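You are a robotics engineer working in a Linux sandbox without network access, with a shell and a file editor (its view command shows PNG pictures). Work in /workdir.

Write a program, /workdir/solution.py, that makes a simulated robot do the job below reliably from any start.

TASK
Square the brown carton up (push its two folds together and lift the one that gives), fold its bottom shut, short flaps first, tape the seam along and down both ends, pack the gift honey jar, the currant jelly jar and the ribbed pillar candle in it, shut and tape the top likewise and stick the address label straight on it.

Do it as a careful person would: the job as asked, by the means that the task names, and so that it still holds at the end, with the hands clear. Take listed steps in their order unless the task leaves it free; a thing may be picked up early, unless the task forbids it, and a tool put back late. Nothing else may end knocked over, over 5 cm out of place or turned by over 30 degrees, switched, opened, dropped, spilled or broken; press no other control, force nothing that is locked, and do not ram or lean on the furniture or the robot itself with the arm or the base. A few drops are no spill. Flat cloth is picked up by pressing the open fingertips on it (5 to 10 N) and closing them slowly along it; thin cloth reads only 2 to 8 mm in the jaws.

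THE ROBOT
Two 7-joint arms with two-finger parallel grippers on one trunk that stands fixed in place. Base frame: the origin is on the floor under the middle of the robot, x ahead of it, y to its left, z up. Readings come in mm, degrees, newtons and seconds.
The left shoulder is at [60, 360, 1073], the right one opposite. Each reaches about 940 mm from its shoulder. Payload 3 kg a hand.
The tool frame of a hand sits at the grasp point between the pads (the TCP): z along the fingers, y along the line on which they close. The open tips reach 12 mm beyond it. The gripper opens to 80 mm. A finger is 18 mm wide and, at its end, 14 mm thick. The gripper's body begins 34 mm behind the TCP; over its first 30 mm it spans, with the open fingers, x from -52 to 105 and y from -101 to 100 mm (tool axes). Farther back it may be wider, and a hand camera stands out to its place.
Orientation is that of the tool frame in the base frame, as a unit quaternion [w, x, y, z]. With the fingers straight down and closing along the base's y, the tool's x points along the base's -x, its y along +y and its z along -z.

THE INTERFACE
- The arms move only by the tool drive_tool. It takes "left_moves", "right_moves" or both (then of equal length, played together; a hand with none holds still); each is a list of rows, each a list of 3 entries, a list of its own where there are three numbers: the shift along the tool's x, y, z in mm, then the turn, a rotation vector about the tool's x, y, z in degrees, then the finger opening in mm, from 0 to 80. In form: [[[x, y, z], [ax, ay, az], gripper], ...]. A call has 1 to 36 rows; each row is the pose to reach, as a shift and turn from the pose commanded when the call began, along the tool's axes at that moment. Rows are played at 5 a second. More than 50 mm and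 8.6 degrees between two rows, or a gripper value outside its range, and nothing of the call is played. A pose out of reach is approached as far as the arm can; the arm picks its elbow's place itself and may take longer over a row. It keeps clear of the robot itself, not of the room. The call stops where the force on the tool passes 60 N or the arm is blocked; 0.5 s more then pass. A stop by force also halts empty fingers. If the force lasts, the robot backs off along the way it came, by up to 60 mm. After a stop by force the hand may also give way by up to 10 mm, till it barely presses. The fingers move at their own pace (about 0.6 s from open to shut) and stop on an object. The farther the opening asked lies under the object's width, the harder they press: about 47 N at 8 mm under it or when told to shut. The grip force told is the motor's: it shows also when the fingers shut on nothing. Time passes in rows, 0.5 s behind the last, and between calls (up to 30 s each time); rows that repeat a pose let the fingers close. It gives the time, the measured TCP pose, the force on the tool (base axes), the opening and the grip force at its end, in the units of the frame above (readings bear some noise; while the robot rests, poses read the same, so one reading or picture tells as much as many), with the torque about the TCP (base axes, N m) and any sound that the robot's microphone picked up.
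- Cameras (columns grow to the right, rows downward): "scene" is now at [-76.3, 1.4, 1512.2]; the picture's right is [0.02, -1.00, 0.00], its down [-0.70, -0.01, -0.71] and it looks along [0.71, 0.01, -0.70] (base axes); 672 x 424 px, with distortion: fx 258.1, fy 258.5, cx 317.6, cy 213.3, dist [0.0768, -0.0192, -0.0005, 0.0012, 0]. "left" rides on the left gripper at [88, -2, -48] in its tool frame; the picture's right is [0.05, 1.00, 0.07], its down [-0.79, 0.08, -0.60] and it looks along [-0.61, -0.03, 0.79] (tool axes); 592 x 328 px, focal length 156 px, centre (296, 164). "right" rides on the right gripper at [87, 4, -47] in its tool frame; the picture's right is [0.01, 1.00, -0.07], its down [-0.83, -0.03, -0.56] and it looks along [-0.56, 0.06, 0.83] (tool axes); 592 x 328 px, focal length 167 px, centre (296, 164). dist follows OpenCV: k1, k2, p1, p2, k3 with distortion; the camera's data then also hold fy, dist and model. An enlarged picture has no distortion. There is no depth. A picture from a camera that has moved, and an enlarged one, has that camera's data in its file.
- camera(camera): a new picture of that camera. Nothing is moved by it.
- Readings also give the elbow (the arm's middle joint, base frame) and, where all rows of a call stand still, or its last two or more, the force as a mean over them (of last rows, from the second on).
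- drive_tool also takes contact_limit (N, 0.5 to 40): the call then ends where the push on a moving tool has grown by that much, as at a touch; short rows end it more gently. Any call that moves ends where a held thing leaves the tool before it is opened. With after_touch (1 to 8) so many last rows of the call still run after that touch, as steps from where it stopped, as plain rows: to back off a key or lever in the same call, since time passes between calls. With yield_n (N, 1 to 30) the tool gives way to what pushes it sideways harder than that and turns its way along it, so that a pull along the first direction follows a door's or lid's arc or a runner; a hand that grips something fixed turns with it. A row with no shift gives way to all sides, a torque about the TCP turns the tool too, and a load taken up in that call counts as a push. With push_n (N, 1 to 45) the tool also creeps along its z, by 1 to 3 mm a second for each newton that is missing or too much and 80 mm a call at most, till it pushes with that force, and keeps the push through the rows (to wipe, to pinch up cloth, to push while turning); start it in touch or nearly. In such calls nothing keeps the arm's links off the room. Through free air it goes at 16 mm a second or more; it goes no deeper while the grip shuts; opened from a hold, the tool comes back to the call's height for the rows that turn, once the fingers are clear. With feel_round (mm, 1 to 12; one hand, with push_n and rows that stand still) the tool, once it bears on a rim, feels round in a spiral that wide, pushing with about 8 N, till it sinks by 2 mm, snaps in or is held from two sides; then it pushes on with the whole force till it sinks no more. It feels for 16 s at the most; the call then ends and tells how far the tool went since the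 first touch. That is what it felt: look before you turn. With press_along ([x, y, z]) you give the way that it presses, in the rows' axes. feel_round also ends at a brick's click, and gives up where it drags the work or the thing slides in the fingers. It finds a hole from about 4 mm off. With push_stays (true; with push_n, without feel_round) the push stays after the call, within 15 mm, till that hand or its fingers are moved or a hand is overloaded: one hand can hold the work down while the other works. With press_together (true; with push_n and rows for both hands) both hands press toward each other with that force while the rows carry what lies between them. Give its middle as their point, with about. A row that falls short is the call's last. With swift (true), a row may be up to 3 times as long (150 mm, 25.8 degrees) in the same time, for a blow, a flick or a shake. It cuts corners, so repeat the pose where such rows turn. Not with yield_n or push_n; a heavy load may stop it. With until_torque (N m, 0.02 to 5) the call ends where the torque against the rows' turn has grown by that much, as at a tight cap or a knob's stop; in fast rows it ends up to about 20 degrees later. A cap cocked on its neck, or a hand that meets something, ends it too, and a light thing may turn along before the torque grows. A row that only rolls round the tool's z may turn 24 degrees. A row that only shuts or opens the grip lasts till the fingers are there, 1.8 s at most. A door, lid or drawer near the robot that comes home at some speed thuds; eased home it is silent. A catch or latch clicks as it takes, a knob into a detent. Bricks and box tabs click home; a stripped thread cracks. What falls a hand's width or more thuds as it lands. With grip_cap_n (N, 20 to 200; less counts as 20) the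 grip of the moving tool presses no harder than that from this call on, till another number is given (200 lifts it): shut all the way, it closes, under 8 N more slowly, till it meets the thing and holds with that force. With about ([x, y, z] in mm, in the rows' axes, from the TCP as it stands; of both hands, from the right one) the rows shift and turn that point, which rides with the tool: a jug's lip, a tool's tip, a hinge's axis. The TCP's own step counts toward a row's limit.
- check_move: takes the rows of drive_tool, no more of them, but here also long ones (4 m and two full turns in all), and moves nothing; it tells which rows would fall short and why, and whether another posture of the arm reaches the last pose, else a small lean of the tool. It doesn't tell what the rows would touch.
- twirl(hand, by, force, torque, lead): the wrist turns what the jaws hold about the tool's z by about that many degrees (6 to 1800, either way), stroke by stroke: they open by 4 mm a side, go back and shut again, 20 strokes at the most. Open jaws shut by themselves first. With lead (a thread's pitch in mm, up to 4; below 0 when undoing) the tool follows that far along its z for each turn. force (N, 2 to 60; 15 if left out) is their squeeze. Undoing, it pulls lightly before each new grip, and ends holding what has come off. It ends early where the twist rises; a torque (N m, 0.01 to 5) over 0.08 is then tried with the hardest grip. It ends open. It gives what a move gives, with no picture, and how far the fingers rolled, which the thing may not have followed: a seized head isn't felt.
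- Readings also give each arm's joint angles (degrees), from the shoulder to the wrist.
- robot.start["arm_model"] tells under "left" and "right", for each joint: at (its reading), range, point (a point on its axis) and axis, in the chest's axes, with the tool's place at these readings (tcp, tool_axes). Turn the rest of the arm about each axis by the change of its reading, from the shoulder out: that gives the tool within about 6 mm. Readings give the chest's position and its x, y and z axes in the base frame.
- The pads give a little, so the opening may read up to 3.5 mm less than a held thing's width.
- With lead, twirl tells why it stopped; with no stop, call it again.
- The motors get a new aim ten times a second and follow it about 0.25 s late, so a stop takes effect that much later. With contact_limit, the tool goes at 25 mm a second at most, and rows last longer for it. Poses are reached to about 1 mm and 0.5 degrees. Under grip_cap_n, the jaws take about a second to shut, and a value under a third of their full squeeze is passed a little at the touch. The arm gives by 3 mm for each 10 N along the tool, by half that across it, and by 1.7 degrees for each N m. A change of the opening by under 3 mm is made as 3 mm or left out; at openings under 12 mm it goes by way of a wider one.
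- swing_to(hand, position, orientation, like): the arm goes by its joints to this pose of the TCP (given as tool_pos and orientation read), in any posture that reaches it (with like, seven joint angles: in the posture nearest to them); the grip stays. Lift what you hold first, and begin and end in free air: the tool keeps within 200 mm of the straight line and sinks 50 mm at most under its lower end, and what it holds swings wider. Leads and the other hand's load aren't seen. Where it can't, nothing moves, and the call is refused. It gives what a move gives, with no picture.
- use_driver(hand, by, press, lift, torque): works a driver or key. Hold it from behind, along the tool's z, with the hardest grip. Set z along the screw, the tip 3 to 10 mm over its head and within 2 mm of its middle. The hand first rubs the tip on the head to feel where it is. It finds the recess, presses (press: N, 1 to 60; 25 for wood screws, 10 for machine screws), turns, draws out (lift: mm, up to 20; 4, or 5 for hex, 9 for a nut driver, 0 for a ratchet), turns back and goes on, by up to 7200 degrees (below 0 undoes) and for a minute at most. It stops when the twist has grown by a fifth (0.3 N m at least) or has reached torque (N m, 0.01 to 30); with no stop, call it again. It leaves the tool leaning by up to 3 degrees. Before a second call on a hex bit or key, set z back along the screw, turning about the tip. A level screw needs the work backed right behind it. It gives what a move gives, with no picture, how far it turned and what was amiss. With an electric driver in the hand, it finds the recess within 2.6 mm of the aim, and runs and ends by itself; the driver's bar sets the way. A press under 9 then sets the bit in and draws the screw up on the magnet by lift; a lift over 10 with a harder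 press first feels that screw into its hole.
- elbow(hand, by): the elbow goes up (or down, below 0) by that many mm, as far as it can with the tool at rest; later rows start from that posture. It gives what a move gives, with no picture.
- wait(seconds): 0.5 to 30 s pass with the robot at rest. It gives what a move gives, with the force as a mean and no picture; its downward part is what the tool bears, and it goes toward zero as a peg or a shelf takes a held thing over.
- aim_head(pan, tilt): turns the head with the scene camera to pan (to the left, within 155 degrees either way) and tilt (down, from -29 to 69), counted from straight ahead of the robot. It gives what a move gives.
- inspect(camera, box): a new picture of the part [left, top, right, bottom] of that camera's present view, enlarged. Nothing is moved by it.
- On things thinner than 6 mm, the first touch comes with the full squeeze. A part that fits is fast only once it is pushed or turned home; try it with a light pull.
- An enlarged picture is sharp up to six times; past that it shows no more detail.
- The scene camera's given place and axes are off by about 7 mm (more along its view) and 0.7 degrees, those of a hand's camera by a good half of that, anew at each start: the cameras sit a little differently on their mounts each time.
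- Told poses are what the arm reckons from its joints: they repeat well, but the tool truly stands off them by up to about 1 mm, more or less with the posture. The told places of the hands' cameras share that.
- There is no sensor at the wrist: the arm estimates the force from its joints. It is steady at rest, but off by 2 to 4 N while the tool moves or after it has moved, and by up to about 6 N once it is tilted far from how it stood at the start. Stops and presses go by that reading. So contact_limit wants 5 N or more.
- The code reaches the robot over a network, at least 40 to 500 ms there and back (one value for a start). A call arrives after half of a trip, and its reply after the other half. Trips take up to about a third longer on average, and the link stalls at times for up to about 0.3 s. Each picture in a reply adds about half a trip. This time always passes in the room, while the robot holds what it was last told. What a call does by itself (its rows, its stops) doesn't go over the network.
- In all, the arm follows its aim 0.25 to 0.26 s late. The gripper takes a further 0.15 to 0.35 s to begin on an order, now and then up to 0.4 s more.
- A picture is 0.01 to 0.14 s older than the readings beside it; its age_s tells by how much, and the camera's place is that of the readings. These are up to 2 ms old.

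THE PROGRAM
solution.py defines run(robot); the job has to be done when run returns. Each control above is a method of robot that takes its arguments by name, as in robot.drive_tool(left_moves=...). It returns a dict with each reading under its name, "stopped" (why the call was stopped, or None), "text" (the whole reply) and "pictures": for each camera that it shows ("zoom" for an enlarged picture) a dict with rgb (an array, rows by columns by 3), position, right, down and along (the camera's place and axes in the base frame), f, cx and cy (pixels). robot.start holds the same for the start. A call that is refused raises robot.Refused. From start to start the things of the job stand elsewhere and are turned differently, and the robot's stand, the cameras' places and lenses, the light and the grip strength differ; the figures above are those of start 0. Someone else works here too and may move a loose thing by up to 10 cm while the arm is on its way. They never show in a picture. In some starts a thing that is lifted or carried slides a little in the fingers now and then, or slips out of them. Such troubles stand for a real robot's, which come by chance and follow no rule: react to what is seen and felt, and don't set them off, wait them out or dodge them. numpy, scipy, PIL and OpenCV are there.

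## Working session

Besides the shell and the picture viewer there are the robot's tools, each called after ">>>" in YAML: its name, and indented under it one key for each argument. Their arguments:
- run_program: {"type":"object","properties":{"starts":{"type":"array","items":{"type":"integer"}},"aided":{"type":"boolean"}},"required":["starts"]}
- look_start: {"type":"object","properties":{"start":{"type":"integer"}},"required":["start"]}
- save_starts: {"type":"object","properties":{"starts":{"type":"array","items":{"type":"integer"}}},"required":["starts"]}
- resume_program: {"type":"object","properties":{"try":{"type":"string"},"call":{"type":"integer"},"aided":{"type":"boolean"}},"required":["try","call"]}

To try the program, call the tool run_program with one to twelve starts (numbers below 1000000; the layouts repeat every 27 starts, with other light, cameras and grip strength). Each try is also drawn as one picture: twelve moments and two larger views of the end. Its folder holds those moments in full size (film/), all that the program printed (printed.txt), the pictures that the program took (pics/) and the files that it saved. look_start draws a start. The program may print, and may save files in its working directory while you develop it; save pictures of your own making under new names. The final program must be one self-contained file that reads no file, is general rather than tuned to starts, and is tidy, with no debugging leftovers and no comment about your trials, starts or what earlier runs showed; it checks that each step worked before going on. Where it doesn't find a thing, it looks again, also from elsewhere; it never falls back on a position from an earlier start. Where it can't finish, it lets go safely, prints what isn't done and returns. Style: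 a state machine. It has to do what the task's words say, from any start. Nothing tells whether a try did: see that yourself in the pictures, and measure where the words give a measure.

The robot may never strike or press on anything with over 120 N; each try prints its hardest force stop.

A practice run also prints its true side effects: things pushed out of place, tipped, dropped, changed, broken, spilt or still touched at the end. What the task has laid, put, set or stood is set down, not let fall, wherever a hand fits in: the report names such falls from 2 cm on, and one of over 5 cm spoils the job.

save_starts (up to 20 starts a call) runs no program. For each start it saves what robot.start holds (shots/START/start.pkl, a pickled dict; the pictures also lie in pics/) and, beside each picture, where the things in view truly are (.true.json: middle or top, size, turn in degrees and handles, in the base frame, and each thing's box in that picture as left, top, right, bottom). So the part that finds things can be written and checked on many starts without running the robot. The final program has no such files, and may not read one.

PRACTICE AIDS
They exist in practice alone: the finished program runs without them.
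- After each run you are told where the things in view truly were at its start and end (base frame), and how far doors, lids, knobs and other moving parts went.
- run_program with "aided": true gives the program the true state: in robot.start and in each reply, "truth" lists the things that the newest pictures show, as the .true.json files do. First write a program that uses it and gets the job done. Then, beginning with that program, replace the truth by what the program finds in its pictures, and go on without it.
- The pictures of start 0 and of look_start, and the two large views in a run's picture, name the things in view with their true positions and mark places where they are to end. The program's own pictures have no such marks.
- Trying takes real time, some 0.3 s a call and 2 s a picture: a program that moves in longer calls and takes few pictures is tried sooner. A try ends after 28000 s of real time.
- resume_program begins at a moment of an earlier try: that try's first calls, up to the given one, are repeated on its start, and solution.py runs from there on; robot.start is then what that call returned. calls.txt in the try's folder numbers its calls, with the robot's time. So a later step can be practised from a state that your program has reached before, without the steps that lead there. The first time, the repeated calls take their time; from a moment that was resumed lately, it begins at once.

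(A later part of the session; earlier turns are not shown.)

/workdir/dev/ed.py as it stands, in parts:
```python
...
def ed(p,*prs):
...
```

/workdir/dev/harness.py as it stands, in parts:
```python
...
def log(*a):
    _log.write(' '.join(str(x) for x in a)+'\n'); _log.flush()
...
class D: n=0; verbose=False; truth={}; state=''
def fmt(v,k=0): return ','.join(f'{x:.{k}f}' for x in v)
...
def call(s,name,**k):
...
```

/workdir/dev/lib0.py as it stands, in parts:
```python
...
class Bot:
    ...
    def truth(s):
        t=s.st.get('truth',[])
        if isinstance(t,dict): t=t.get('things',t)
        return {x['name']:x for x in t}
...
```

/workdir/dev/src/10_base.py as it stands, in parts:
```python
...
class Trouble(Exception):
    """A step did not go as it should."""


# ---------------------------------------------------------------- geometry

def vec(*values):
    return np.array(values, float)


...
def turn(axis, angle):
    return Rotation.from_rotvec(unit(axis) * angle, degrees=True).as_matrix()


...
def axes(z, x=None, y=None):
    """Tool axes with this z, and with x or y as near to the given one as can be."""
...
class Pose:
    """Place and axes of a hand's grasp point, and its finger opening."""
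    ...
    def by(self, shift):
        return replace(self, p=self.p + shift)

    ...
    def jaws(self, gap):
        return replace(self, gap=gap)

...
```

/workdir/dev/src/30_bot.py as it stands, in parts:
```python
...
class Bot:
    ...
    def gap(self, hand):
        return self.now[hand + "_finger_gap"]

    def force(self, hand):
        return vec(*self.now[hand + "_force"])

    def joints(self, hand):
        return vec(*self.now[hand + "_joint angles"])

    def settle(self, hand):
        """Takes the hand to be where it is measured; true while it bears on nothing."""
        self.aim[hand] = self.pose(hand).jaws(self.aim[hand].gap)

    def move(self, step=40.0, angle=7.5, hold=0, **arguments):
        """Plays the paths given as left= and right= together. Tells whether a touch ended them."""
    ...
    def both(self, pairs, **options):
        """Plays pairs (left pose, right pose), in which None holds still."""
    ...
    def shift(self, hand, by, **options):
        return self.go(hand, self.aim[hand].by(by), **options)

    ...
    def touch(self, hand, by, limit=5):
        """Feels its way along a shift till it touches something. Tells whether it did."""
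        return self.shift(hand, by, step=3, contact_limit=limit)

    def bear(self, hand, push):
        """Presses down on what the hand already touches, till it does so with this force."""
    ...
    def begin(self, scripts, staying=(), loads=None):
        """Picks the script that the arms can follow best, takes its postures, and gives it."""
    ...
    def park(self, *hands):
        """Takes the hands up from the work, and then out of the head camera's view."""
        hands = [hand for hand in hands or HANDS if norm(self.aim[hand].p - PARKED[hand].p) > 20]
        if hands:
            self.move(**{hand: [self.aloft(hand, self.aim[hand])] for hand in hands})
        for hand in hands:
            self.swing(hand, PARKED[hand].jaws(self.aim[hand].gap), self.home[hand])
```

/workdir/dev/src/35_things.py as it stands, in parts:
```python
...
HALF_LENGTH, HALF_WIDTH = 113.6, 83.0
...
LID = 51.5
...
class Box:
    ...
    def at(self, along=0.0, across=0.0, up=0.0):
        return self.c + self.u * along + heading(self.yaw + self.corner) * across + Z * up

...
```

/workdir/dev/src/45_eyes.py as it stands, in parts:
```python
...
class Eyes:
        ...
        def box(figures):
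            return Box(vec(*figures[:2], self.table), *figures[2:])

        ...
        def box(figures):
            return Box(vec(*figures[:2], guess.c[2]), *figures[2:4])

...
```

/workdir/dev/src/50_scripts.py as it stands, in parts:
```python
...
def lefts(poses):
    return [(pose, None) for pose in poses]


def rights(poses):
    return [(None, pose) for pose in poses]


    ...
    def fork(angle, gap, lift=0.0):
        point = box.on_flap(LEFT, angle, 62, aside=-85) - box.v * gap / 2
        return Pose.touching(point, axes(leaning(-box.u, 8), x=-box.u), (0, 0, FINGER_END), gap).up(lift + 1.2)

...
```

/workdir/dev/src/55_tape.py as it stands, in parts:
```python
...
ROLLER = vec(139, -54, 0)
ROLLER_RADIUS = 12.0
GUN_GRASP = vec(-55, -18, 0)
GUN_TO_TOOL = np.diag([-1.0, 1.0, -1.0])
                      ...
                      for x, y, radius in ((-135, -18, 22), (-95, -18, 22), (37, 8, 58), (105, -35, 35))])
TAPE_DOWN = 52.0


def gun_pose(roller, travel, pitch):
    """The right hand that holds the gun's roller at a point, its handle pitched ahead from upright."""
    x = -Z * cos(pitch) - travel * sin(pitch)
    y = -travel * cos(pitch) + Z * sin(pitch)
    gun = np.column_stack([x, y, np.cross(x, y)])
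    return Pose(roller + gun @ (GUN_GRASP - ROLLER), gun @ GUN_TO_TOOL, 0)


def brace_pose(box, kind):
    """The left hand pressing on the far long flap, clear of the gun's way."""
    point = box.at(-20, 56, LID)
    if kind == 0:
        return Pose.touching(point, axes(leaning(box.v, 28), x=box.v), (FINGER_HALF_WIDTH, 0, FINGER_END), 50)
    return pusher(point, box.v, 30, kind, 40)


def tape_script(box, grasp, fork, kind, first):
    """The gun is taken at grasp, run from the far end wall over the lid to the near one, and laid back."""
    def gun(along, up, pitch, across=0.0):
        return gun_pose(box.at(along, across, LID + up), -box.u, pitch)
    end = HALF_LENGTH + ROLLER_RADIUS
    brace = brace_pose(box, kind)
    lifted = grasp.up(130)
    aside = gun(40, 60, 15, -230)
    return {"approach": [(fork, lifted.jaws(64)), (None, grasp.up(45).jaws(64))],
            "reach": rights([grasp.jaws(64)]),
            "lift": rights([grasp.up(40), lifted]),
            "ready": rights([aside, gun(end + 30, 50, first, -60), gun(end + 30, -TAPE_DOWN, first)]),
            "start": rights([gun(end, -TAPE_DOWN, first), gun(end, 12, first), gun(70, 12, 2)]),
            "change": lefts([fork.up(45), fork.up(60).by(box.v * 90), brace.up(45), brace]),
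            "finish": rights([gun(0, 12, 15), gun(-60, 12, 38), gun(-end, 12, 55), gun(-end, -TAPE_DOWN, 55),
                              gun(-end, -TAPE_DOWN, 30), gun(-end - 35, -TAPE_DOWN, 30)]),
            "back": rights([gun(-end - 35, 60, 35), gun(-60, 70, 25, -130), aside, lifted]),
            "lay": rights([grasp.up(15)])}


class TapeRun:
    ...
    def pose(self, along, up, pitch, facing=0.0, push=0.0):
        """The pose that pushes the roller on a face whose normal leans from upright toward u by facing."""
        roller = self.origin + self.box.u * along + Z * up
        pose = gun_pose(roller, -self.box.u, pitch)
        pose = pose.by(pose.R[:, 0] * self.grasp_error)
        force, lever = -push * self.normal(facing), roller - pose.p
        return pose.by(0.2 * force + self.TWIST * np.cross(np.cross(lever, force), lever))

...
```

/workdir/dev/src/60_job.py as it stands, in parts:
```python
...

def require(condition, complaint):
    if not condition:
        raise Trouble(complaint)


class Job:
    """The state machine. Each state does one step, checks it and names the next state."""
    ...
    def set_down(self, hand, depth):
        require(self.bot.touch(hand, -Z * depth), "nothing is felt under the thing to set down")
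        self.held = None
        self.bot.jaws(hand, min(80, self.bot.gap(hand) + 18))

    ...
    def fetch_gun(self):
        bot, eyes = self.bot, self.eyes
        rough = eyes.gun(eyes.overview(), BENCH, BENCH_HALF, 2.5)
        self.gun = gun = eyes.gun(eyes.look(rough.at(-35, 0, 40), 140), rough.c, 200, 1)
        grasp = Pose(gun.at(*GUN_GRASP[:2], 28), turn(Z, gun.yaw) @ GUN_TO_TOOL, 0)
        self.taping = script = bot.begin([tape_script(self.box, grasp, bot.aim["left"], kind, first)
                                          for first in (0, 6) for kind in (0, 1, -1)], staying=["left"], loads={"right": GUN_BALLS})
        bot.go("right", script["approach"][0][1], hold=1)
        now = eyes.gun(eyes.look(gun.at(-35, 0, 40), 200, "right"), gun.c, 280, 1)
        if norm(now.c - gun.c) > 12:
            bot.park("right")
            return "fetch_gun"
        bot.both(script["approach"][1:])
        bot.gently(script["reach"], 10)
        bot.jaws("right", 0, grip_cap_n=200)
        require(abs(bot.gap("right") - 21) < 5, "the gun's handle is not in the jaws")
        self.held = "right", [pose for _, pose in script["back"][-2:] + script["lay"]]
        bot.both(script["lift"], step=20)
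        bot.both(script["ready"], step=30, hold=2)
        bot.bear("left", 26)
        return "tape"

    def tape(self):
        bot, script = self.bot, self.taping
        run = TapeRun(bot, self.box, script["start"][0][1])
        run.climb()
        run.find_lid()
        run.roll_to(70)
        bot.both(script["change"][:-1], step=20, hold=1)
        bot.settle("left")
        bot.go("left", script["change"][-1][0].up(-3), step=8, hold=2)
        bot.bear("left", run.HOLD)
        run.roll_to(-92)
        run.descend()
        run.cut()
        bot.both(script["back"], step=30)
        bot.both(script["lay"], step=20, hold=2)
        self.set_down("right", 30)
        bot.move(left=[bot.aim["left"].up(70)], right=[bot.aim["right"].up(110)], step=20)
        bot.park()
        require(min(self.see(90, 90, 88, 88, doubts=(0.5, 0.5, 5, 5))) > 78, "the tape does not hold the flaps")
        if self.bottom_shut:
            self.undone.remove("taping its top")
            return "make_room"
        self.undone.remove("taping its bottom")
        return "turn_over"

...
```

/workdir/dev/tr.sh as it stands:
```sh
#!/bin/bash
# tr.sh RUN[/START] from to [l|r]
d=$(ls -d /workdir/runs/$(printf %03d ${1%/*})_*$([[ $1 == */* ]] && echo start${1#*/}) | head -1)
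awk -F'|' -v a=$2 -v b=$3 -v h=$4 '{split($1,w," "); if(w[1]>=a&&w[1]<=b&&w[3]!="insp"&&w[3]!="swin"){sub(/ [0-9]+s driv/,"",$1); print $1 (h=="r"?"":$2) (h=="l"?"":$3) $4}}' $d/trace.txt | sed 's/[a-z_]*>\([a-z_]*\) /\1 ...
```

View /tmp/m.png

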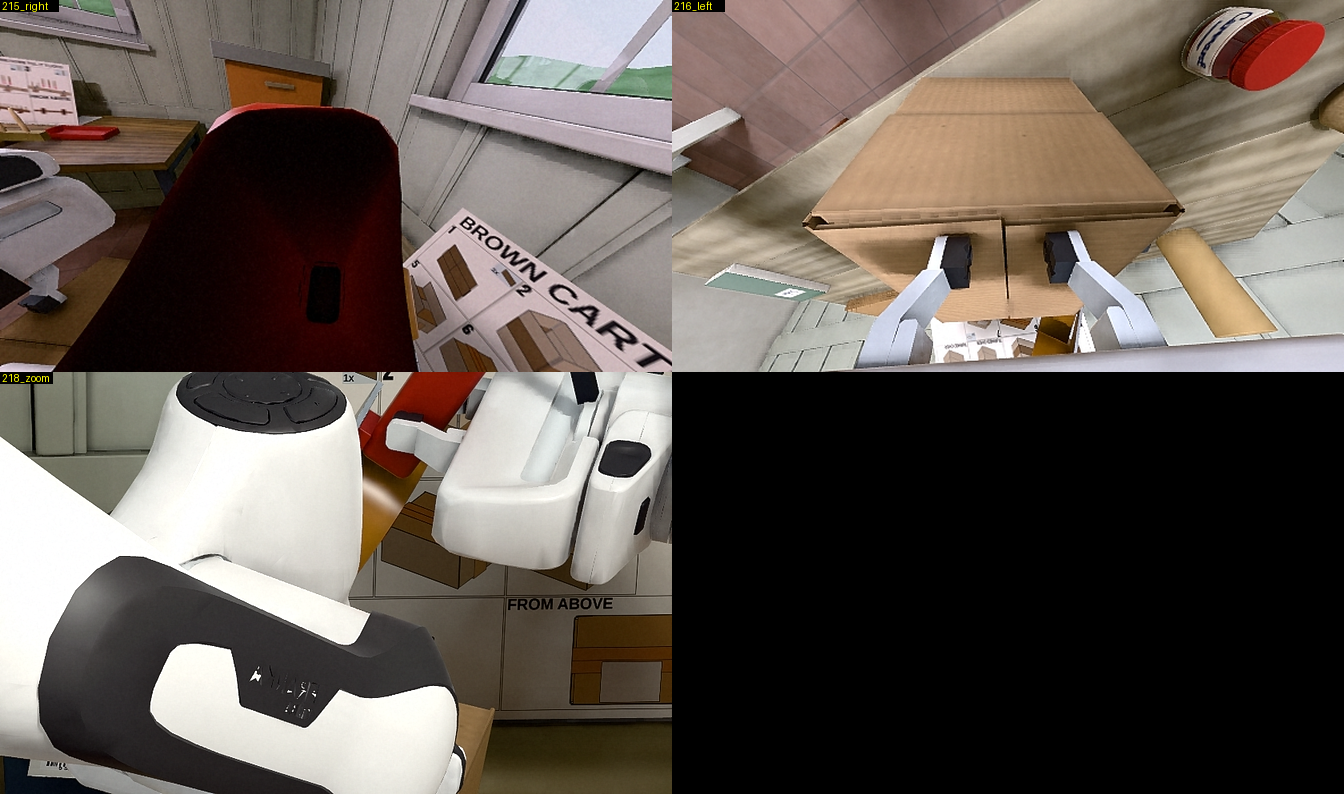

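```bash
cd /workdir/dev; cp -r src bak/src_074; python - <<'E'
s=open('src/55_tape.py').read()
s=s[:s.index('def tape_script')].replace('TAPE_DOWN = 52.0','GUN_HALF_THICKNESS = 28.0\nTAPE_DOWN = 43.0\nAT_WALL = HALF_LENGTH + ROLLER_RADIUS\nUP_WALL, OVER_LID, DOWN_WALL = 0.0, 10.0, 55.0')+'''def tape_script(box, grasp, fork, kind):
    """The gun is taken at grasp, run from the far end wall over the lid to the near one, and laid back.

    In a weak grip it sags as it is lifted; pressing its side against the carton's trues it up again.
    """
    def gun(along, up, pitch=OVER_LID, across=0.0, wind=0.0):
        return gun_pose(box.at(along, across, LID + up), -box.u, pitch, wind)

    brace, lifted, beside = brace_pose(box, kind), grasp.up(150), -HALF_WIDTH - GUN_HALF_THICKNESS
    aside = gun(50, 60, across=-230)
    return {"approach": [(fork, lifted.jaws(64)), (None, grasp.up(45).jaws(64))],
            "reach": rights([grasp.jaws(64)]),
            "lift": rights([grasp.up(40), lifted]),
            "bring": rights([aside, gun(50, -22, across=-220)]),
            "true up": rights([gun(50, -22, across=beside + 2)]),
            "rise": rights([gun(50, -22, across=beside - 10), gun(50, 40, across=beside - 10)]),
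            "start": rights([gun(AT_WALL + 20, -TAPE_DOWN, UP_WALL, wind=30), gun(AT_WALL, 30, UP_WALL), gun(70, 12)]),
            "change": lefts([fork.up(45), fork.up(60).by(box.v * 90), brace.up(45), brace]),
            "finish": rights([gun(0, 12), gun(-AT_WALL, 20), gun(-AT_WALL - 8, 0, DOWN_WALL),
                              gun(-AT_WALL, -TAPE_DOWN, DOWN_WALL, wind=-30), gun(-AT_WALL - 25, -TAPE_DOWN, 30)]),
            "back": rights([gun(-AT_WALL - 25, 60, 30), gun(-60, 70, 20, -130), aside, lifted]),
            "lay": rights([grasp.up(15)])}


class TapeRun:
    """One pass of the gun's roller up the far end wall, along the seam and down the near end wall.

    Places are those of the roller's axle: along u from the carton's middle, and up from its lid.
    """
    LID_PUSH, WALL_PUSH, HOLD = 12.0, 6.5, 27.0

    def __init__(self, bot, box):
        self.bot, self.box = bot, box
        self.slid = self.wind = self.along = self.tare = 0.0
        self.sink = 2.0

    def go(self, *places, across=0.0, step=10):
        """Takes the roller through places (along, up, pitch)."""
        poses = [gun_pose(self.box.at(along, across, LID + up), -self.box.u, pitch, self.wind, self.slid)
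                 for along, up, pitch in places]
        self.bot.go("right", *poses, step=step, angle=5, hold=2)

    def land(self, along, across=0.0):
        """Feels for the lid, which tells how far the gun has slid out of the jaws."""
        self.along = along
        self.go((along, 40, OVER_LID), across=across, step=20)
        self.tare, height = self.bot.force("right")[2], self.bot.pose("right").p[2]
        require(self.bot.touch("right", -Z * 45), "the gun's roller does not find the lid")
        self.slid += 40 - ROLLER_RADIUS - (height - self.bot.pose("right").p[2])
        self.bot.bear("left", self.HOLD)

    def lean(self, side, up, pitch):
        """Presses the roller on the far (1) or near (-1) end wall by rolling the wrist.

        That prises the jaws apart, the weaker they are the more, so it goes by the torque felt.
        """
        bot, place = self.bot, (side * AT_WALL, up, pitch)
        self.go((side * (AT_WALL + 8), up, pitch))
        tare, width = bot.torque("right"), bot.gap("right")
        wanted = self.WALL_PUSH * (bot.aim["right"].p[2] - self.box.c[2] - LID - up) / 1000
        self.wind = side * 2.2 * wanted
        while True:
            self.go(place)
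            missing = wanted - side * (tare - bot.torque("right")) @ self.box.v
            prised = bot.gap("right") > width + 1
            if missing < 0.15 or abs(self.wind) > 30:
                return
            require(prised or abs(self.wind) < 9, "the gun's roller does not find the end wall")
            self.wind += side * (7 if prised else max(1, 2 * missing))

    def ease(self, along, up, pitch):
        """Takes the push off an end wall, and the roller a little away from it."""
        self.wind = 0.0
        self.go((along, up, pitch), (along + math.copysign(8, along), up, pitch))

    def climb(self):
        self.go((self.along, 40, OVER_LID), across=-60)
        self.go((AT_WALL + 15, 40, UP_WALL), (AT_WALL + 15, -TAPE_DOWN, UP_WALL), step=25)
        self.lean(1, -TAPE_DOWN, UP_WALL)
        self.go((AT_WALL, 0, UP_WALL), step=6)
        self.ease(AT_WALL, 0, UP_WALL)
        self.go((AT_WALL + 5, 30, UP_WALL))

    def roll_to(self, end):
        for self.along in (self.along, *np.linspace(self.along, end, math.ceil((self.along - end) / 35) + 1)):
            self.go((self.along, ROLLER_RADIUS - self.sink, OVER_LID))
            self.sink += np.clip(0.18 * (self.LID_PUSH + self.tare - self.bot.force("right")[2]), -3, 3)

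    def descend(self):
        self.go((-HALF_LENGTH - 2, ROLLER_RADIUS - self.sink, OVER_LID), (-AT_WALL - 4, 18, OVER_LID),
                (-AT_WALL - 8, 10, DOWN_WALL))
        self.lean(-1, -4, DOWN_WALL)
        self.go((-AT_WALL, -TAPE_DOWN, DOWN_WALL), step=6)

    def cut(self):
        """Tips the handle up till the blade is heard to part the tape."""
        for pitch in range(45, 24, -4):
            self.go((-AT_WALL, -TAPE_DOWN, pitch))
            if "snap" in self.bot.now["text"]:
                break
        self.ease(-AT_WALL - 5, -TAPE_DOWN, pitch)
'''
open('src/55_tape.py','w').write(s)
from ed import ed
ed('55',('def gun_pose','    x = -Z'),'''def gun_pose(roller, travel, pitch, wind=0.0, slid=0.0):
    """The right hand that holds the gun's roller at a point, its handle pitched ahead from upright.

    The wrist is rolled on by wind; slid is how far the handle has come out of the jaws.
    """
''','return Pose(roller + gun @ (GUN_GRASP - ROLLER), gun @ GUN_TO_TOOL, 0)','return Pose(roller + gun @ (GUN_GRASP - ROLLER - X * slid), gun @ GUN_TO_TOOL @ turn(Z, wind), 0)')
ed('60','''def require(condition, complaint):
    if not condition:
        raise Trouble(complaint)


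''','',
'''[tape_script(self.box, grasp, bot.aim["left"], kind, first)
                                          for first in (0, 6) for kind in (0, 1, -1)], staying''','''[tape_script(self.box, grasp, bot.aim["left"], kind) for kind in (0, 1, -1)],
                                         staying''',
('        bot.both(script["ready"]','        run.roll_to(70)'),'''        bot.both(script["bring"], step=30)
        return "tape"

    def tape(self):
        bot, script, run = self.bot, self.taping, TapeRun(self.bot, self.box)
        bot.bear("left", run.HOLD)
        bot.both(script["true up"], step=10, hold=2)
        bot.both(script["rise"], step=20)
        run.land(50, -60)
        run.climb()
        run.land(HALF_LENGTH - 6)
''','run.roll_to(-92)','run.roll_to(-95)')
ed('10','''    """A step did not go as it should."""
''','''    """A step did not go as it should."""


def require(condition, complaint):
    if not condition:
        raise Trouble(complaint)
''')
ed('30','''    def joints(self''','''    def torque(self, hand):
        return vec(*self.now[hand + "_torque"])

    def joints(self''')
E
cat ed.py; cat > x.py <<'E'
TRIES=1
def gt(bot,tag=''):
    bot.call('camera',camera='right'); t=D.truth.get('red tape gun'); p=bot.pose('right')
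    if t: log(tag,D.n,'tilt',t['tilt'],'handle',fmt((vec(*t['handles'][0])-p.p)@p.R),'centre',fmt((vec(*t['centre'])-p.p)@p.R))
def exp(self):
    bot=self.bot; box=self.box; old=self.taping
    self.taping=script=tape_script(box,old['reach'][0][1],bot.aim['left'],0)
    gt(bot)
    bot.both(old['ready'][1::-1],step=30); bot.both(script['bring'],step=30)
    run=TapeRun(bot,box)
    bot.bear("left", run.HOLD)
    bot.both(script["true up"], step=10, hold=2)
    bot.both(script["rise"], step=20); gt(bot)
    run.land(50, -60); log('slid',run.slid)
    run.go((run.along, 40, OVER_LID), across=-60)
    run.go((AT_WALL + 15, 40, UP_WALL), (AT_WALL + 15, -TAPE_DOWN, UP_WALL), step=25)
    for w in (0.5,1,1.5,3,8,15,22,30):
        run.wind=0; run.go((AT_WALL+8,-TAPE_DOWN,0)); run.wind=w; run.go((AT_WALL,-TAPE_DOWN,0)); run.go((AT_WALL,0,0),step=6); rip='rip' in bot.now['text']
        run.ease(AT_WALL,0,0)
        if rip: break
    gt(bot); run.go((AT_WALL + 5, 30, UP_WALL)); run.land(HALF_LENGTH-6); log('slid',run.slid); run.roll_to(70)
    bot.both(script["change"][:-1], step=20, hold=1)
    bot.settle("left")
    bot.go("left", script["change"][-1][0].up(-3), step=8, hold=2)
    bot.bear("left", run.HOLD)
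    for j in (12,20,30):
        a=run.along; run.go((a,25,10),(a-j,25,10)); run.along=a-j; run.roll_to(a-j-30)
    run.roll_to(-95); run.descend(); gt(bot); run.cut(); gt(bot)
    bot.both(script["back"], step=30)
    bot.both(script["lay"], step=20, hold=2)
    self.set_down("right", 30)
    bot.move(left=[bot.aim["left"].up(70)], right=[bot.aim["right"].up(110)], step=20)
    bot.park()
    return 'end'
Job.exp=exp
E
python b.py -r 74/3 175 -f exp
```

```text
import glob
def ed(p,*prs):
    p=glob.glob(f'/workdir/dev/src/{p}*')[0] if p[0].isdigit() else p; s=open(p).read()
    for a,b in zip(prs[::2],prs[1::2]):
        if isinstance(a,tuple): i=s.index(a[0]); j=s.index(a[1],i) if a[1] else len(s); s=s[:i]+b+s[j:]
        else:
            assert a in s,a
            s=s.replace(a,b)
    open(p,'w').write(s)
resume 074_start3 call 175
ok
```

>>> resume_program:
  try: "074_start3"
  call: 175
  aided: true

```text
start 3: the program ran to its end; ended at 386 s after 18 calls; force stops 0; side effects: none; picture: runs/078_start3/film.png
truly, at the start (base frame, mm): brown carton middle [680.0, -236.0, 741.0], turned -79.0 degrees; gift honey jar middle [690.0, -37.0, 774.0], turned 170.0 degrees; brown carton inside top [639.0, -245.0, 823.0], turned -79.0 degrees; currant jelly jar middle [639.0, 101.0, 774.0], turned -45.0 degrees; ribbed pillar candle middle [598.0, 13.0, 769.0], turned 45.0 degrees; address label middle [861.0, -31.0, 815.0], turned -98.0 degrees; brown carton left bottom flap middle [591.0, -224.0, 748.0], turned to 0.0 degrees (shut 90.0, open 0.0); brown carton front bottom flap middle [593.0, -254.0, 741.0], turned to 0.0 degrees (shut 90.0, open 0.0); brown carton back bottom flap middle [625.0, -411.0, 751.0], turned to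 0.0 degrees (shut 90.0, open 0.0); brown carton left wall middle [674.0, -207.0, 748.0], turned to 2.0 degrees (shut 90.0, open 0.0); brown carton back wall middle [712.0, -393.0, 751.0], turned to 178.0 degrees (shut 90.0, open 0.0)
truly, at the end (base frame, mm): brown carton middle [632.0, -216.0, 868.0], turned -29.0 degrees; gift honey jar middle [591.0, 267.0, 775.0], turned 170.0 degrees; brown carton inside top [671.0, -144.0, 911.0], turned -29.0 degrees; currant jelly jar middle [639.0, 101.0, 774.0], turned -45.0 degrees; ribbed pillar candle middle [586.0, 172.0, 769.0], turned 45.0 degrees; address label middle [861.0, -31.0, 815.0], turned -98.0 degrees
truly, parts that move: brown carton left bottom flap turns from 90 (shut) to 0 (open) degrees: 0 at the start, 0 to 90 on the way, 86.9 at the end; brown carton front bottom flap turns from 90 (shut) to 0 (open) degrees: 0 at the start, 0 to 90.3 on the way, 36.3 at the end; brown carton back bottom flap turns from 90 (shut) to 0 (open) degrees: 0 at the start, 0 to 90.3 on the way, 51 at the end; brown carton left wall turns from 90 (shut) to 0 (open) degrees: 2 at the start, 2 to 89.5 on the way, 89.5 at the end; brown carton back wall turns from 90 (shut) to 0 (open) degrees: 178 at the start, 90.5 to 178 on the way, 90.5 at the end; brown carton left top flap turns from 90 (shut) to 0 (open) degrees: 0 at the start, 0 to 0 on the way, 0 at the end; brown carton front top flap turns from 90 (shut) to 0 (open) degrees: 3.5 at the start, 1.3 to 3.9 on the way, 1.3 at the end; brown carton right wall turns from 90 (shut) to 0 (open) degrees: 88 at the start, 87.9 to 89.5 on the way, 89.5 at the end
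```

```bash
cd /workdir/dev; grep -v '^ \[' ../runs/078*/log.txt; ./tr.sh 78 178 290 r | grep -v 'bear\|came\|park' | sed 's/ r\*//; s/\/22//; s/exp>//'; python mont.py $(ls ../runs/078*/pics/*.png | tail -1)
```

```text
=exp@175
 176 tilt 116 handle 31,-0,-14 centre -53,16,27
 182 tilt 95 handle 58,-1,-11 centre -35,17,-2
exp: the gun's roller does not find the lid ["run.land(50, -60); log('slid',run.slid)"]
== end @191 t=386
    end  ('632,-216,868', -29.0, 90) ('671,-144,911', -29.0)
178 exp 616,-368,1093 F-2,2,-7 T0.1,0,-0.4 g22.0/21 
180 exp true up 666,-270,1100 F-4,1,10 T0.4,0,-0.6 g22.1 
181 exp rise 662,-280,1156 F-1,4,-8 T0.2,-0.1,-0.7 g22.0 
183 land 689,-226,1155 F-2,4,-8 T0.2,-0.2,-0.7 g22.0 
184 touch 689,-226,1111 F-2,5,-7 T0.1,0,-0.6 g22.0 
185 put_back 701,-669,782 F-1,0,-2 T0,-0.1,0.2 g22.0 
186 back_off>put_back>touch 701,-669,764 F-2,2,0 T-0.2,-0.1,0.1 g22.0/23 TOUCH
187 back_off>put_back>jaws 701,-670,764 F-2,1,0 T0,-0.3,-0.1 g40/0 
188 back_off 701,-669,893 F0,2,0 T-0.1,0,0 g40/0 
/workdir/runs/078_start3 (672, 422) ['233_zoom.png']
```

View /tmp/m.png

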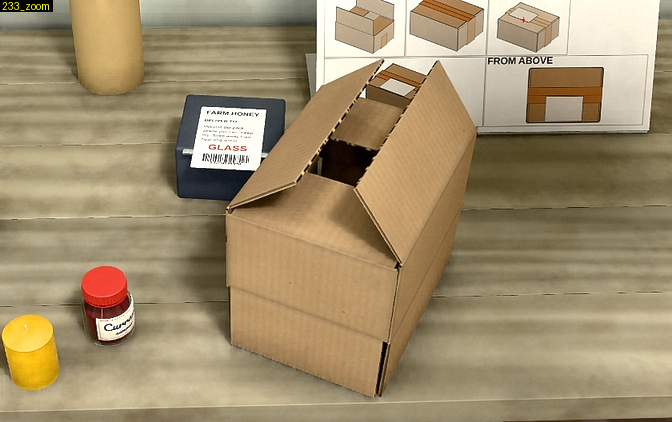

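```bash
cd /workdir/dev; sed -i 's/gun(50, -22,/gun(40, -58,/g; s/touch("right", -Z \* 45), "the gun/touch("right", -Z * 60), "the gun/' src/55_tape.py; python b.py -r 74/3 175 -f exp
```

```text
resume 074_start3 call 175
ok
```

>>> resume_program:
  try: "074_start3"
  call: 175
  aided: true

```text
start 3: the program ran to its end; ended at 394 s after 23 calls; force stops 0; side effects: none; picture: runs/079_start3/film.png
truly, at the start (base frame, mm): brown carton middle [680.0, -236.0, 741.0], turned -79.0 degrees; gift honey jar middle [690.0, -37.0, 774.0], turned 170.0 degrees; brown carton inside top [639.0, -245.0, 823.0], turned -79.0 degrees; currant jelly jar middle [639.0, 101.0, 774.0], turned -45.0 degrees; ribbed pillar candle middle [598.0, 13.0, 769.0], turned 45.0 degrees; address label middle [861.0, -31.0, 815.0], turned -98.0 degrees; brown carton left bottom flap middle [591.0, -224.0, 748.0], turned to 0.0 degrees (shut 90.0, open 0.0); brown carton front bottom flap middle [593.0, -254.0, 741.0], turned to 0.0 degrees (shut 90.0, open 0.0); brown carton back bottom flap middle [625.0, -411.0, 751.0], turned to 0.0 degrees (shut 90.0, open 0.0); brown carton left wall middle [674.0, -207.0, 748.0], turned to 2.0 degrees (shut 90.0, open 0.0); brown carton back wall middle [712.0, -393.0, 751.0], turned to 178.0 degrees (shut 90.0, open 0.0)
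truly, at the end (base frame, mm): brown carton middle [631.0, -217.0, 868.0], turned -29.0 degrees; gift honey jar middle [591.0, 267.0, 775.0], turned 170.0 degrees; brown carton inside top [671.0, -145.0, 911.0], turned -29.0 degrees; currant jelly jar middle [639.0, 101.0, 774.0], turned -45.0 degrees; ribbed pillar candle middle [586.0, 172.0, 769.0], turned 45.0 degrees; address label middle [861.0, -31.0, 815.0], turned -98.0 degrees
truly, parts that move: brown carton left bottom flap turns from 90 (shut) to 0 (open) degrees: 0 at the start, 0 to 90 on the way, 86.9 at the end; brown carton front bottom flap turns from 90 (shut) to 0 (open) degrees: 0 at the start, 0 to 90.3 on the way, 36.3 at the end; brown carton back bottom flap turns from 90 (shut) to 0 (open) degrees: 0 at the start, 0 to 90.3 on the way, 51 at the end; brown carton left wall turns from 90 (shut) to 0 (open) degrees: 2 at the start, 2 to 89.5 on the way, 89.5 at the end; brown carton back wall turns from 90 (shut) to 0 (open) degrees: 178 at the start, 90.5 to 178 on the way, 90.5 at the end; brown carton left top flap turns from 90 (shut) to 0 (open) degrees: 0 at the start, 0 to 0 on the way, 0 at the end; brown carton front top flap turns from 90 (shut) to 0 (open) degrees: 3.5 at the start, 1.3 to 4.9 on the way, 1.3 at the end; brown carton right wall turns from 90 (shut) to 0 (open) degrees: 88 at the start, 87.9 to 89.5 on the way, 89.5 at the end
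```

```bash
cd /workdir/dev; grep -v '^ \[' ../runs/079*/log.txt; ./tr.sh 79 178 290 r | grep -v 'bear\|came\|park' | sed 's/ r\*//; s/\/22//; s/exp>//'; python mont.py $(ls ../runs/079*/pics/*.png | tail -1)
```

```text
=exp@175
 176 tilt 116 handle 31,-0,-14 centre -53,16,27
 181 tilt 88 handle 31,-0,2 centre -62,17,-1
slid 9.599999999999909
exp: stopped in row 12 (right hand): the held thing left the tool; the commande ['run.go((AT_WALL + 15, 40, UP_WALL), (AT_WALL ']
== end @196 t=394
    end  ('631,-217,868', -29.0, 90) ('671,-145,911', -29.0)
178 exp 606,-364,1057 F-2,1,-7 T0.1,0.1,-0.3 g22.0 
179 exp true up 657,-266,1058 F-3,2,-7 T0,0.1,-0.7 g22.0 
180 exp rise 661,-280,1155 F-1,3,-8 T0.2,-0.1,-0.5 g22.0 
182 land 689,-226,1155 F-1,4,-8 T0.1,0,-0.5 g22.0 
183 touch 690,-226,1137 F-2,4,-4 T0.3,-0.1,-0.6 g22.0 TOUCH
187 exp 686,-226,1166 F-2,2,-8 T0,0.1,-0.5 g22.0 
188 exp 829,-227,1080 F-2,5,-2 T0,-0.1,-0.6 g0/17 heard: thud STOP
189 put_back 702,-668,782 F-1,1,0 T0.1,0.1,0 g0/17 
190 put_back 701,-668,782 F-1,1,0 T0.1,0.1,0 g0/18 
191 back_off>put_back>touch 702,-668,751 F-1,1,1 T-0.2,0.1,0.3 g0/18 TOUCH
192 back_off>put_back>jaws 702,-668,751 F-1,1,1 T-0.2,0.1,0.3 g18.1/0 
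193 back_off 702,-668,881 F1,1,0 T0,0.1,0 g18.1/0 
/workdir/runs/079_start3 (672, 422) ['239_zoom.png']
```

View /tmp/m.png

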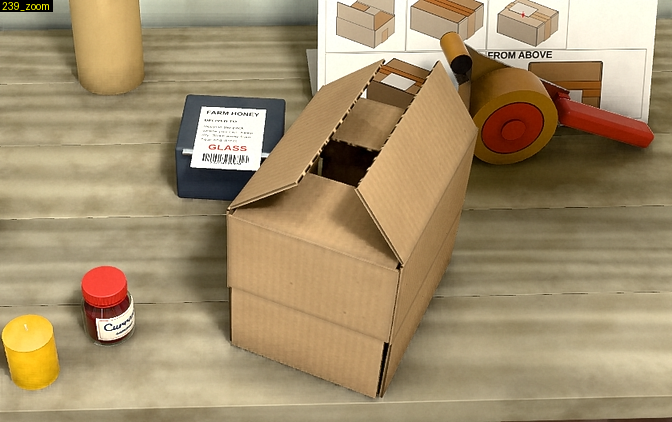

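```bash
cd /workdir/dev; python - <<'E'
from ed import ed
ed('x.py','''    run.go((AT_WALL + 15, 40, UP_WALL), (AT_WALL + 15, -TAPE_DOWN, UP_WALL), step=25)
''','''    gt(bot)
    for up in (40,10,-15,-TAPE_DOWN): run.go((AT_WALL + 15, up, UP_WALL), step=25); gt(bot)
''')
E
python b.py -r 74/3 175 -f exp
```

```text
resume 074_start3 call 175
ok
```

>>> resume_program:
  try: "074_start3"
  call: 175
  aided: true

```text
start 3: the program ran to its end; ended at 477 s after 76 calls; force stops 0; side effects: none; picture: runs/080_start3/film.png
truly, at the start (base frame, mm): brown carton middle [680.0, -236.0, 741.0], turned -79.0 degrees; gift honey jar middle [690.0, -37.0, 774.0], turned 170.0 degrees; brown carton inside top [639.0, -245.0, 823.0], turned -79.0 degrees; currant jelly jar middle [639.0, 101.0, 774.0], turned -45.0 degrees; ribbed pillar candle middle [598.0, 13.0, 769.0], turned 45.0 degrees; address label middle [861.0, -31.0, 815.0], turned -98.0 degrees; brown carton left bottom flap middle [591.0, -224.0, 748.0], turned to 0.0 degrees (shut 90.0, open 0.0); brown carton front bottom flap middle [593.0, -254.0, 741.0], turned to 0.0 degrees (shut 90.0, open 0.0); brown carton back bottom flap middle [625.0, -411.0, 751.0], turned to 0.0 degrees (shut 90.0, open 0.0); brown carton left wall middle [674.0, -207.0, 748.0], turned to 2.0 degrees (shut 90.0, open 0.0); brown carton back wall middle [712.0, -393.0, 751.0], turned to 178.0 degrees (shut 90.0, open 0.0)
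truly, at the end (base frame, mm): brown carton middle [430.0, -320.0, 1.0], turned -94.0 degrees; gift honey jar middle [591.0, 267.0, 775.0], turned 170.0 degrees; brown carton inside top [388.0, -317.0, 83.0], turned -94.0 degrees; currant jelly jar middle [639.0, 101.0, 774.0], turned -45.0 degrees; ribbed pillar candle middle [586.0, 172.0, 769.0], turned 45.0 degrees; address label middle [861.0, -31.0, 815.0], turned -98.0 degrees
truly, parts that move: brown carton left bottom flap turns from 90 (shut) to 0 (open) degrees: 0 at the start, 0 to 90 on the way, 90 at the end; brown carton front bottom flap turns from 90 (shut) to 0 (open) degrees: 0 at the start, 0 to 90.3 on the way, 90.3 at the end; brown carton back bottom flap turns from 90 (shut) to 0 (open) degrees: 0 at the start, 0 to 90.3 on the way, 90.3 at the end; brown carton left wall turns from 90 (shut) to 0 (open) degrees: 2 at the start, 2 to 88 on the way, 87.9 at the end; brown carton back wall turns from 90 (shut) to 0 (open) degrees: 178 at the start, 92 to 178 on the way, 92.1 at the end; brown carton left top flap turns from 90 (shut) to 0 (open) degrees: 0 at the start, 0 to 0 on the way, 0 at the end; brown carton front top flap turns from 90 (shut) to 0 (open) degrees: 3.5 at the start, 1.8 to 4.6 on the way, 2.7 at the end; brown carton right wall turns from 90 (shut) to 0 (open) degrees: 88 at the start, 87.9 to 88 on the way, 87.9 at the end
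```

```bash
cd /workdir/dev; grep -v '^ \[' ../runs/080*/log.txt; ./tr.sh 80 186 290 r | grep -v 'bear\|came\|park' | sed 's/ r\*//; s/\/22//; s/exp>//'; python mont.py $(ls ../runs/080*/pics/*.png | tail -1)
```

```text
=exp@175
 176 tilt 116 handle 31,-0,-14 centre -53,16,27
 181 tilt 88 handle 31,0,2 centre -62,17,-1
slid 9.299999999999955
 188 tilt 88 handle 32,-1,1 centre -61,17,-0
 190 tilt 88 handle 32,-1,2 centre -61,17,-0
 192 tilt 88 handle 33,-0,3 centre -61,16,-0
 194 tilt 88 handle 32,-0,2 centre -61,16,-1
 196 tilt 88 handle 32,-1,2 centre -61,16,-1
 225 tilt 88 handle 14,-1,2 centre -80,17,-0
slid 25.09999999999991
exp: the left hand finds nothing firm to press on ['bot.bear("left", run.HOLD)']
== end @249 t=476
    end  ('430,-320,1', -94.0, 0) ('388,-317,83', -94.0)
187 exp 687,-226,1166 F-2,3,-8 T0.2,0.1,-0.5 g22.0 
189 exp 829,-227,1162 F-2,5,-7 T-0.1,-0.2,-0.5 g22.0 
191 exp 828,-228,1132 F-2,4,-8 T0.3,-0.1,-0.5 g22.0 
193 exp 828,-227,1108 F-3,4,-8 T0.1,-0.2,-0.6 g22.0 
195 exp 828,-228,1079 F-3,2,-9 T0.3,-0.2,-0.5 g22.0/21 
197 exp 822,-224,1079 F-4,3,-9 T0.4,-0.2,-0.8 g22.0 
198 exp 815,-221,1080 F-3,3,-8 T0.1,-0.3,-0.8 g22.0 
199 exp 815,-221,1123 F-2,4,-9 T0.3,-0.2,-0.8 g22.0 
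200 ease 822,-224,1122 F-2,5,-9 T0.2,-0.2,-0.7 g22.0 
201 exp 822,-224,1080 F-1,4,-9 T0.3,-0.4,-0.4 g22.0 
202 exp 815,-222,1079 F1,3,-10 T0,-0.5,-0.4 g22.0 
203 exp 815,-221,1122 F1,3,-9 T0.3,-0.3,-0.3 g22.0 
204 ease 822,-225,1122 F0,3,-9 T0.2,-0.2,-0.2 g22.0 
205 exp 822,-224,1079 F-1,3,-8 T0.2,-0.1,-0.4 g22.0 
206 exp 815,-222,1079 F0,3,-7 T-0.1,-0.6,-0.6 g22.0 
207 exp 815,-221,1123 F-1,2,-8 T0.2,-0.4,-0.5 g22.0 
208 ease 822,-224,1122 F-3,4,-9 T0.2,-0.3,-0.7 g22.0 
209 exp 822,-224,1079 F-2,5,-9 T0.2,-0.1,-0.6 g22.0 
210 exp 815,-222,1079 F1,4,-9 T-0.1,-0.8,-0.5 g22.3 
211 exp 815,-221,1122 F0,2,-8 T0.2,-0.6,-0.5 g22.3 
212 ease 822,-224,1122 F-3,2,-10 T0.4,-0.2,-0.5 g22.0 
213 exp 822,-225,1079 F-2,4,-7 T0,-0.1,-0.6 g22.0 
214 exp 816,-222,1079 F0,2,-7 T-0.3,-0.9,-0.6 g23.8 
215 exp 816,-221,1122 F0,3,-7 T-0.1,-0.6,-0.7 g23.9 
216 ease 822,-224,1122 F-1,3,-8 T0.2,-0.1,-0.4 g22.0 
217 exp 822,-224,1079 F-3,3,-7 T0.2,-0.2,-0.6 g22.0 
218 exp 816,-222,1080 F1,3,-7 T-0.2,-0.9,-0.7 g26.6 heard: rip
219 exp 816,-222,1122 F0,2,-7 T-0.2,-0.8,-0.7 g26.6 
220 ease 822,-224,1122 F-2,4,-6 T-0.1,0,-0.6 g22.0 
221 exp 822,-224,1079 F-3,3,-8 T0.1,-0.2,-0.6 g22.0 
222 exp 816,-223,1080 F2,1,-8 T-0.1,-0.8,-0.4 g29.5 
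223 exp 816,-223,1123 F1,1,-10 T0,-1.0,-0.5 g29.5 heard: rip
224 ease 822,-224,1122 F-2,4,-9 T0.1,-0.3,-0.5 g22.0 
226 exp 820,-223,1152 F-2,4,-8 T0.1,-0.1,-0.6 g22.0 
227 land 766,-198,1165 F-2,3,-7 T-0.1,-0.1,-0.7 g22.0 
228 touch 768,-198,1153 F-2,3,-5 T-0.1,-0.1,-0.7 g22.0/23 heard: rip TOUCH
232 roll_to 763,-197,1153 F0,2,-1 T0,-0.3,-0.6 g22.0 
233 roll_to 764,-198,1152 F1,2,-2 T-0.1,-0.8,-0.6 g22.0 
234 roll_to 747,-189,1150 F0,2,-4 T0,-0.7,-0.6 g23.7 
235 roll_to 730,-181,1148 F0,2,-5 T-0.1,-0.9,-0.6 g25.2 
236 exp change r 730,-180,1147 F-4,4,-9 T0.2,-0.2,-0.8 g22.0 heard: snap, thud
237 exp change r 730,-180,1147 F-4,4,-9 T0.2,-0.1,-0.8 g22.0 
243 put_back 702,-669,782 F0,0,0 T0,0.1,0.1 g22.0 
244 back_off>put_back>touch 702,-669,778 F-1,1,1 T-0.1,-0.2,0 g22.0 TOUCH
245 back_off>put_back>jaws 701,-669,778 F0,1,1 T0.1,0,0 g40/0 
246 back_off 702,-669,907 F-1,-1,0 T0.3,0,0 g40/0 
/workdir/runs/080_start3 (672, 422) ['295_zoom.png']
```

```bash
cd /workdir/dev; python - <<'E'
from ed import ed
ed('55','UP_WALL, OVER_LID, DOWN_WALL = 0.0, 10.0, 55.0','UP_WALL, OVER_LID, DOWN_WALL = 0.0, 6.0, 55.0','12.0, 6.5, 27.0','11.0, 6.5, 27.0')
ed('60','run.land(HALF_LENGTH - 6)','run.land(96)')
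ed('x.py',('    run.go((run.along, 40','    bot.both(script["change"][:-1]'),'''    run.climb(); gt(bot); run.land(96); log('slid',run.slid); run.roll_to(70)
''','    bot.park()\n','''    bot.park()
    far=Pose(box.at(150,0,LID+30),axes(-Z,x=box.u),80)
    bot.both(bot.begin([{'a':rights([far.up(60),far])}])['a'],hold=1); bot.call('camera',camera='right'); bot.shift('right',Z*80); bot.park()
''')
E
python b.py -r 74/3 175 -f exp
```

```text
resume 074_start3 call 175
ok
```

>>> resume_program:
  try: "074_start3"
  call: 175
  aided: true

```text
start 3: the program ran to its end; ended at 501 s after 82 calls; force stops 0; side effects: none; picture: runs/081_start3/film.png
truly, at the start (base frame, mm): brown carton middle [680.0, -236.0, 741.0], turned -79.0 degrees; gift honey jar middle [690.0, -37.0, 774.0], turned 170.0 degrees; brown carton inside top [639.0, -245.0, 823.0], turned -79.0 degrees; currant jelly jar middle [639.0, 101.0, 774.0], turned -45.0 degrees; ribbed pillar candle middle [598.0, 13.0, 769.0], turned 45.0 degrees; address label middle [861.0, -31.0, 815.0], turned -98.0 degrees; brown carton left bottom flap middle [591.0, -224.0, 748.0], turned to 0.0 degrees (shut 90.0, open 0.0); brown carton front bottom flap middle [593.0, -254.0, 741.0], turned to 0.0 degrees (shut 90.0, open 0.0); brown carton back bottom flap middle [625.0, -411.0, 751.0], turned to 0.0 degrees (shut 90.0, open 0.0); brown carton left wall middle [674.0, -207.0, 748.0], turned to 2.0 degrees (shut 90.0, open 0.0); brown carton back wall middle [712.0, -393.0, 751.0], turned to 178.0 degrees (shut 90.0, open 0.0)
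truly, at the end (base frame, mm): brown carton middle [633.0, -225.0, 868.0], turned -26.0 degrees; gift honey jar middle [591.0, 267.0, 775.0], turned 170.0 degrees; brown carton inside top [668.0, -151.0, 911.0], turned -26.0 degrees; currant jelly jar middle [639.0, 101.0, 774.0], turned -45.0 degrees; ribbed pillar candle middle [586.0, 172.0, 769.0], turned 45.0 degrees; address label middle [861.0, -31.0, 815.0], turned -98.0 degrees
truly, parts that move: brown carton left bottom flap turns from 90 (shut) to 0 (open) degrees: 0 at the start, 0 to 90 on the way, 90 at the end; brown carton front bottom flap turns from 90 (shut) to 0 (open) degrees: 0 at the start, 0 to 90.3 on the way, 90.1 at the end; brown carton back bottom flap turns from 90 (shut) to 0 (open) degrees: 0 at the start, 0 to 90.3 on the way, 90.3 at the end; brown carton left wall turns from 90 (shut) to 0 (open) degrees: 2 at the start, 2 to 88 on the way, 87.8 at the end; brown carton back wall turns from 90 (shut) to 0 (open) degrees: 178 at the start, 92 to 178 on the way, 92.2 at the end; brown carton left top flap turns from 90 (shut) to 0 (open) degrees: 0 at the start, 0 to 0 on the way, 0 at the end; brown carton front top flap turns from 90 (shut) to 0 (open) degrees: 3.5 at the start, 1.7 to 5.2 on the way, 1.7 at the end; brown carton right wall turns from 90 (shut) to 0 (open) degrees: 88 at the start, 87.8 to 88 on the way, 87.8 at the end
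```

```bash
cd /workdir/dev; grep -v '^ \[' ../runs/081*/log.txt; ./tr.sh 81 186 290 r | grep -v 'bear\|came\|park' | sed 's/ r\*//; s/\/22//; s/exp>//'; python mont.py $(ls ../runs/081*/pics/*.png | tail -3 | sed -n '1p;3p')
```

```text
=exp@175
 176 tilt 116 handle 31,-0,-14 centre -53,16,27
 181 tilt 88 handle 31,-1,3 centre -62,17,0
slid 9.600000000000136
 201 tilt 87 handle 15,-0,3 centre -78,17,-1
slid 25.5
 240 tilt 88 handle 8,4,2 centre -81,-32,-3
 244 tilt 87 handle 3,1,2 centre -93,2,-3
exp: nothing is felt under the thing to set down ['self.set_down("right", 30)']
== end @255 t=501
    end  ('633,-225,868', -26.0, 90) ('668,-151,911', -26.0)
187 climb 700,-232,1165 F-2,3,-8 T0.2,-0.1,-0.6 g22.0 
188 climb 828,-227,1080 F-2,5,-6 T0,-0.2,-0.7 g22.0 
189 lean 822,-224,1080 F-2,5,-8 T0.2,-0.3,-0.5 g22.0 
190 lean 816,-222,1080 F1,3,-7 T-0.2,-0.5,-0.6 g22.3 heard: rip
191 lean 816,-222,1080 F1,2,-8 T-0.3,-0.8,-0.6 g22.5 
192 lean 815,-222,1080 F1,2,-8 T-0.1,-0.6,-0.6 g23.0 
193 lean 816,-222,1080 F0,2,-8 T-0.1,-0.7,-0.6 g23.7 
194 lean 816,-222,1080 F1,3,-8 T-0.1,-0.9,-0.7 g26.3 
195 lean 816,-223,1081 F1,2,-10 T0,-1.0,-0.7 g29.3 
196 lean 817,-224,1080 F2,2,-9 T-0.2,-1.2,-0.7 g32.6 
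197 lean 817,-223,1080 F4,2,-8 T-0.4,-1.3,-0.6 g36.7 
198 climb 816,-223,1123 F4,-1,-8 T-0.4,-1.2,-0.5 g36.8 heard: rip
199 ease 822,-224,1122 F-1,4,-9 T0.3,-0.1,-0.5 g22.0 
200 climb 819,-223,1153 F-1,3,-9 T0.1,-0.2,-0.6 g22.0 
202 land 768,-198,1165 F-2,5,-8 T0.3,0.1,-0.6 g22.0 
203 touch 770,-199,1153 F-3,3,-5 T0.1,0,-0.5 g22.0 heard: rip TOUCH
207 roll_to 767,-198,1153 F-2,3,-3 T0.3,-0.3,-0.6 g22.0 
208 roll_to 767,-198,1153 F-2,3,0 T0.3,-0.3,-0.6 g22.0 
209 roll_to 743,-186,1153 F-1,2,1 T0.4,-0.4,-0.5 g22.0 heard: rip
210 exp change r 744,-187,1153 F-1,3,3 T0.4,-0.3,-0.6 g22.0 
211 exp change r 744,-187,1153 F-1,3,3 T0.4,-0.2,-0.5 g22.0 
215 exp 719,-175,1167 F-2,4,-8 T0.3,-0.1,-0.5 g22.0 
216 roll_to 733,-182,1153 F-3,4,1 T0.1,-0.1,-0.6 g22.0 heard: rip
217 roll_to 734,-181,1153 F-4,4,4 T0.1,-0.1,-0.7 g22.0 
218 roll_to 705,-168,1153 F0,3,2 T0.3,-0.3,-0.5 g22.0 heard: rip
219 exp 674,-154,1166 F-2,4,-8 T0.3,0,-0.6 g22.0 
220 roll_to 688,-160,1153 F-1,2,5 T0,-0.1,-0.4 g22.0 heard: rip
221 roll_to 688,-160,1153 F-1,2,5 T0,0,-0.4 g22.0 
222 roll_to 660,-147,1153 F-1,3,0 T0.3,-0.3,-0.7 g22.0 heard: rip
223 exp 619,-128,1166 F-1,5,-9 T0.4,-0.1,-0.5 g22.0 
224 roll_to 633,-134,1153 F-3,4,4 T0.1,0.2,-0.5 g22.0 heard: rip
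225 roll_to 633,-134,1153 F-3,5,2 T0.2,0.2,-0.5 g22.0 
226 roll_to 607,-121,1153 F-1,3,6 T-0.1,-0.2,-0.6 g22.0 heard: rip
227 roll_to 607,-121,1153 F-1,4,3 T-0.1,-0.2,-0.6 g22.0 
228 roll_to 607,-121,1153 F-1,3,3 T-0.1,-0.2,-0.6 g22.0 
229 roll_to 595,-116,1153 F-1,3,2 T0.1,-0.1,-0.5 g22.0 
230 descend 404,-25,1083 F-3,4,-7 T0.1,0.1,-0.7 g22.3 heard: rip
231 lean 404,-25,1070 F-3,3,-6 T0.2,0.2,-0.6 g22.3 
232 lean 411,-29,1070 F-5,4,-8 T0.5,0.3,-0.7 g22.5 heard: rip
233 lean 411,-28,1070 F-4,5,-7 T0.4,0.4,-0.7 g23.1 
234 lean 411,-29,1070 F-4,5,-8 T0.3,0.3,-0.6 g23.7 
235 lean 411,-28,1070 F-5,6,-8 T0.5,0.5,-0.7 g26.3 
236 lean 410,-28,1070 F-4,6,-8 T0.6,0.6,-0.6 g29.5 
237 lean 410,-28,1069 F-6,6,-6 T0.4,0.9,-0.5 g33.0 
238 lean 410,-28,1069 F-8,6,-6 T0.6,1.0,-0.6 g37.2 
239 descend 410,-28,1031 F-7,6,-6 T0.4,1.1,-0.5 g37.4 heard: rip
241 cut 437,-41,1056 F-6,5,-6 T0.4,0.9,-0.7 g37.4 
242 cut 448,-46,1065 F-7,6,-7 T0.7,0.9,-0.6 g37.4 heard: snap
243 ease 438,-42,1064 F-2,4,-8 T0.4,0,-0.6 g25.2 
245 exp back 702,-669,918 F-2,0,0 T0.1,-0.2,-0.1 g63.8/0 heard: thud
246 exp lay 702,-669,783 F-1,0,-1 T0.1,0.1,0 g63.8/0 
247 touch 702,-669,752 F-1,0,-1 T0.1,0,0.1 g63.8/0 
248 put_back 676,-602,960 F-2,0,1 T0.1,0,-0.1 g0/17 
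249 put_back 702,-670,783 F0,2,0 T0,0.1,0.1 g0/17 
250 back_off>put_back>touch 703,-668,751 F-1,2,3 T0,0.1,0 g0/17 TOUCH
251 back_off>put_back>jaws 702,-668,751 F0,1,0 T0.1,0.1,0 g18.1/0 
252 back_off 702,-669,880 F-1,1,3 T-0.1,-0.1,0.1 g18.1/0 
/workdir/runs/081_start3 (1344, 422) ['288_right.png', '302_zoom.png']
```

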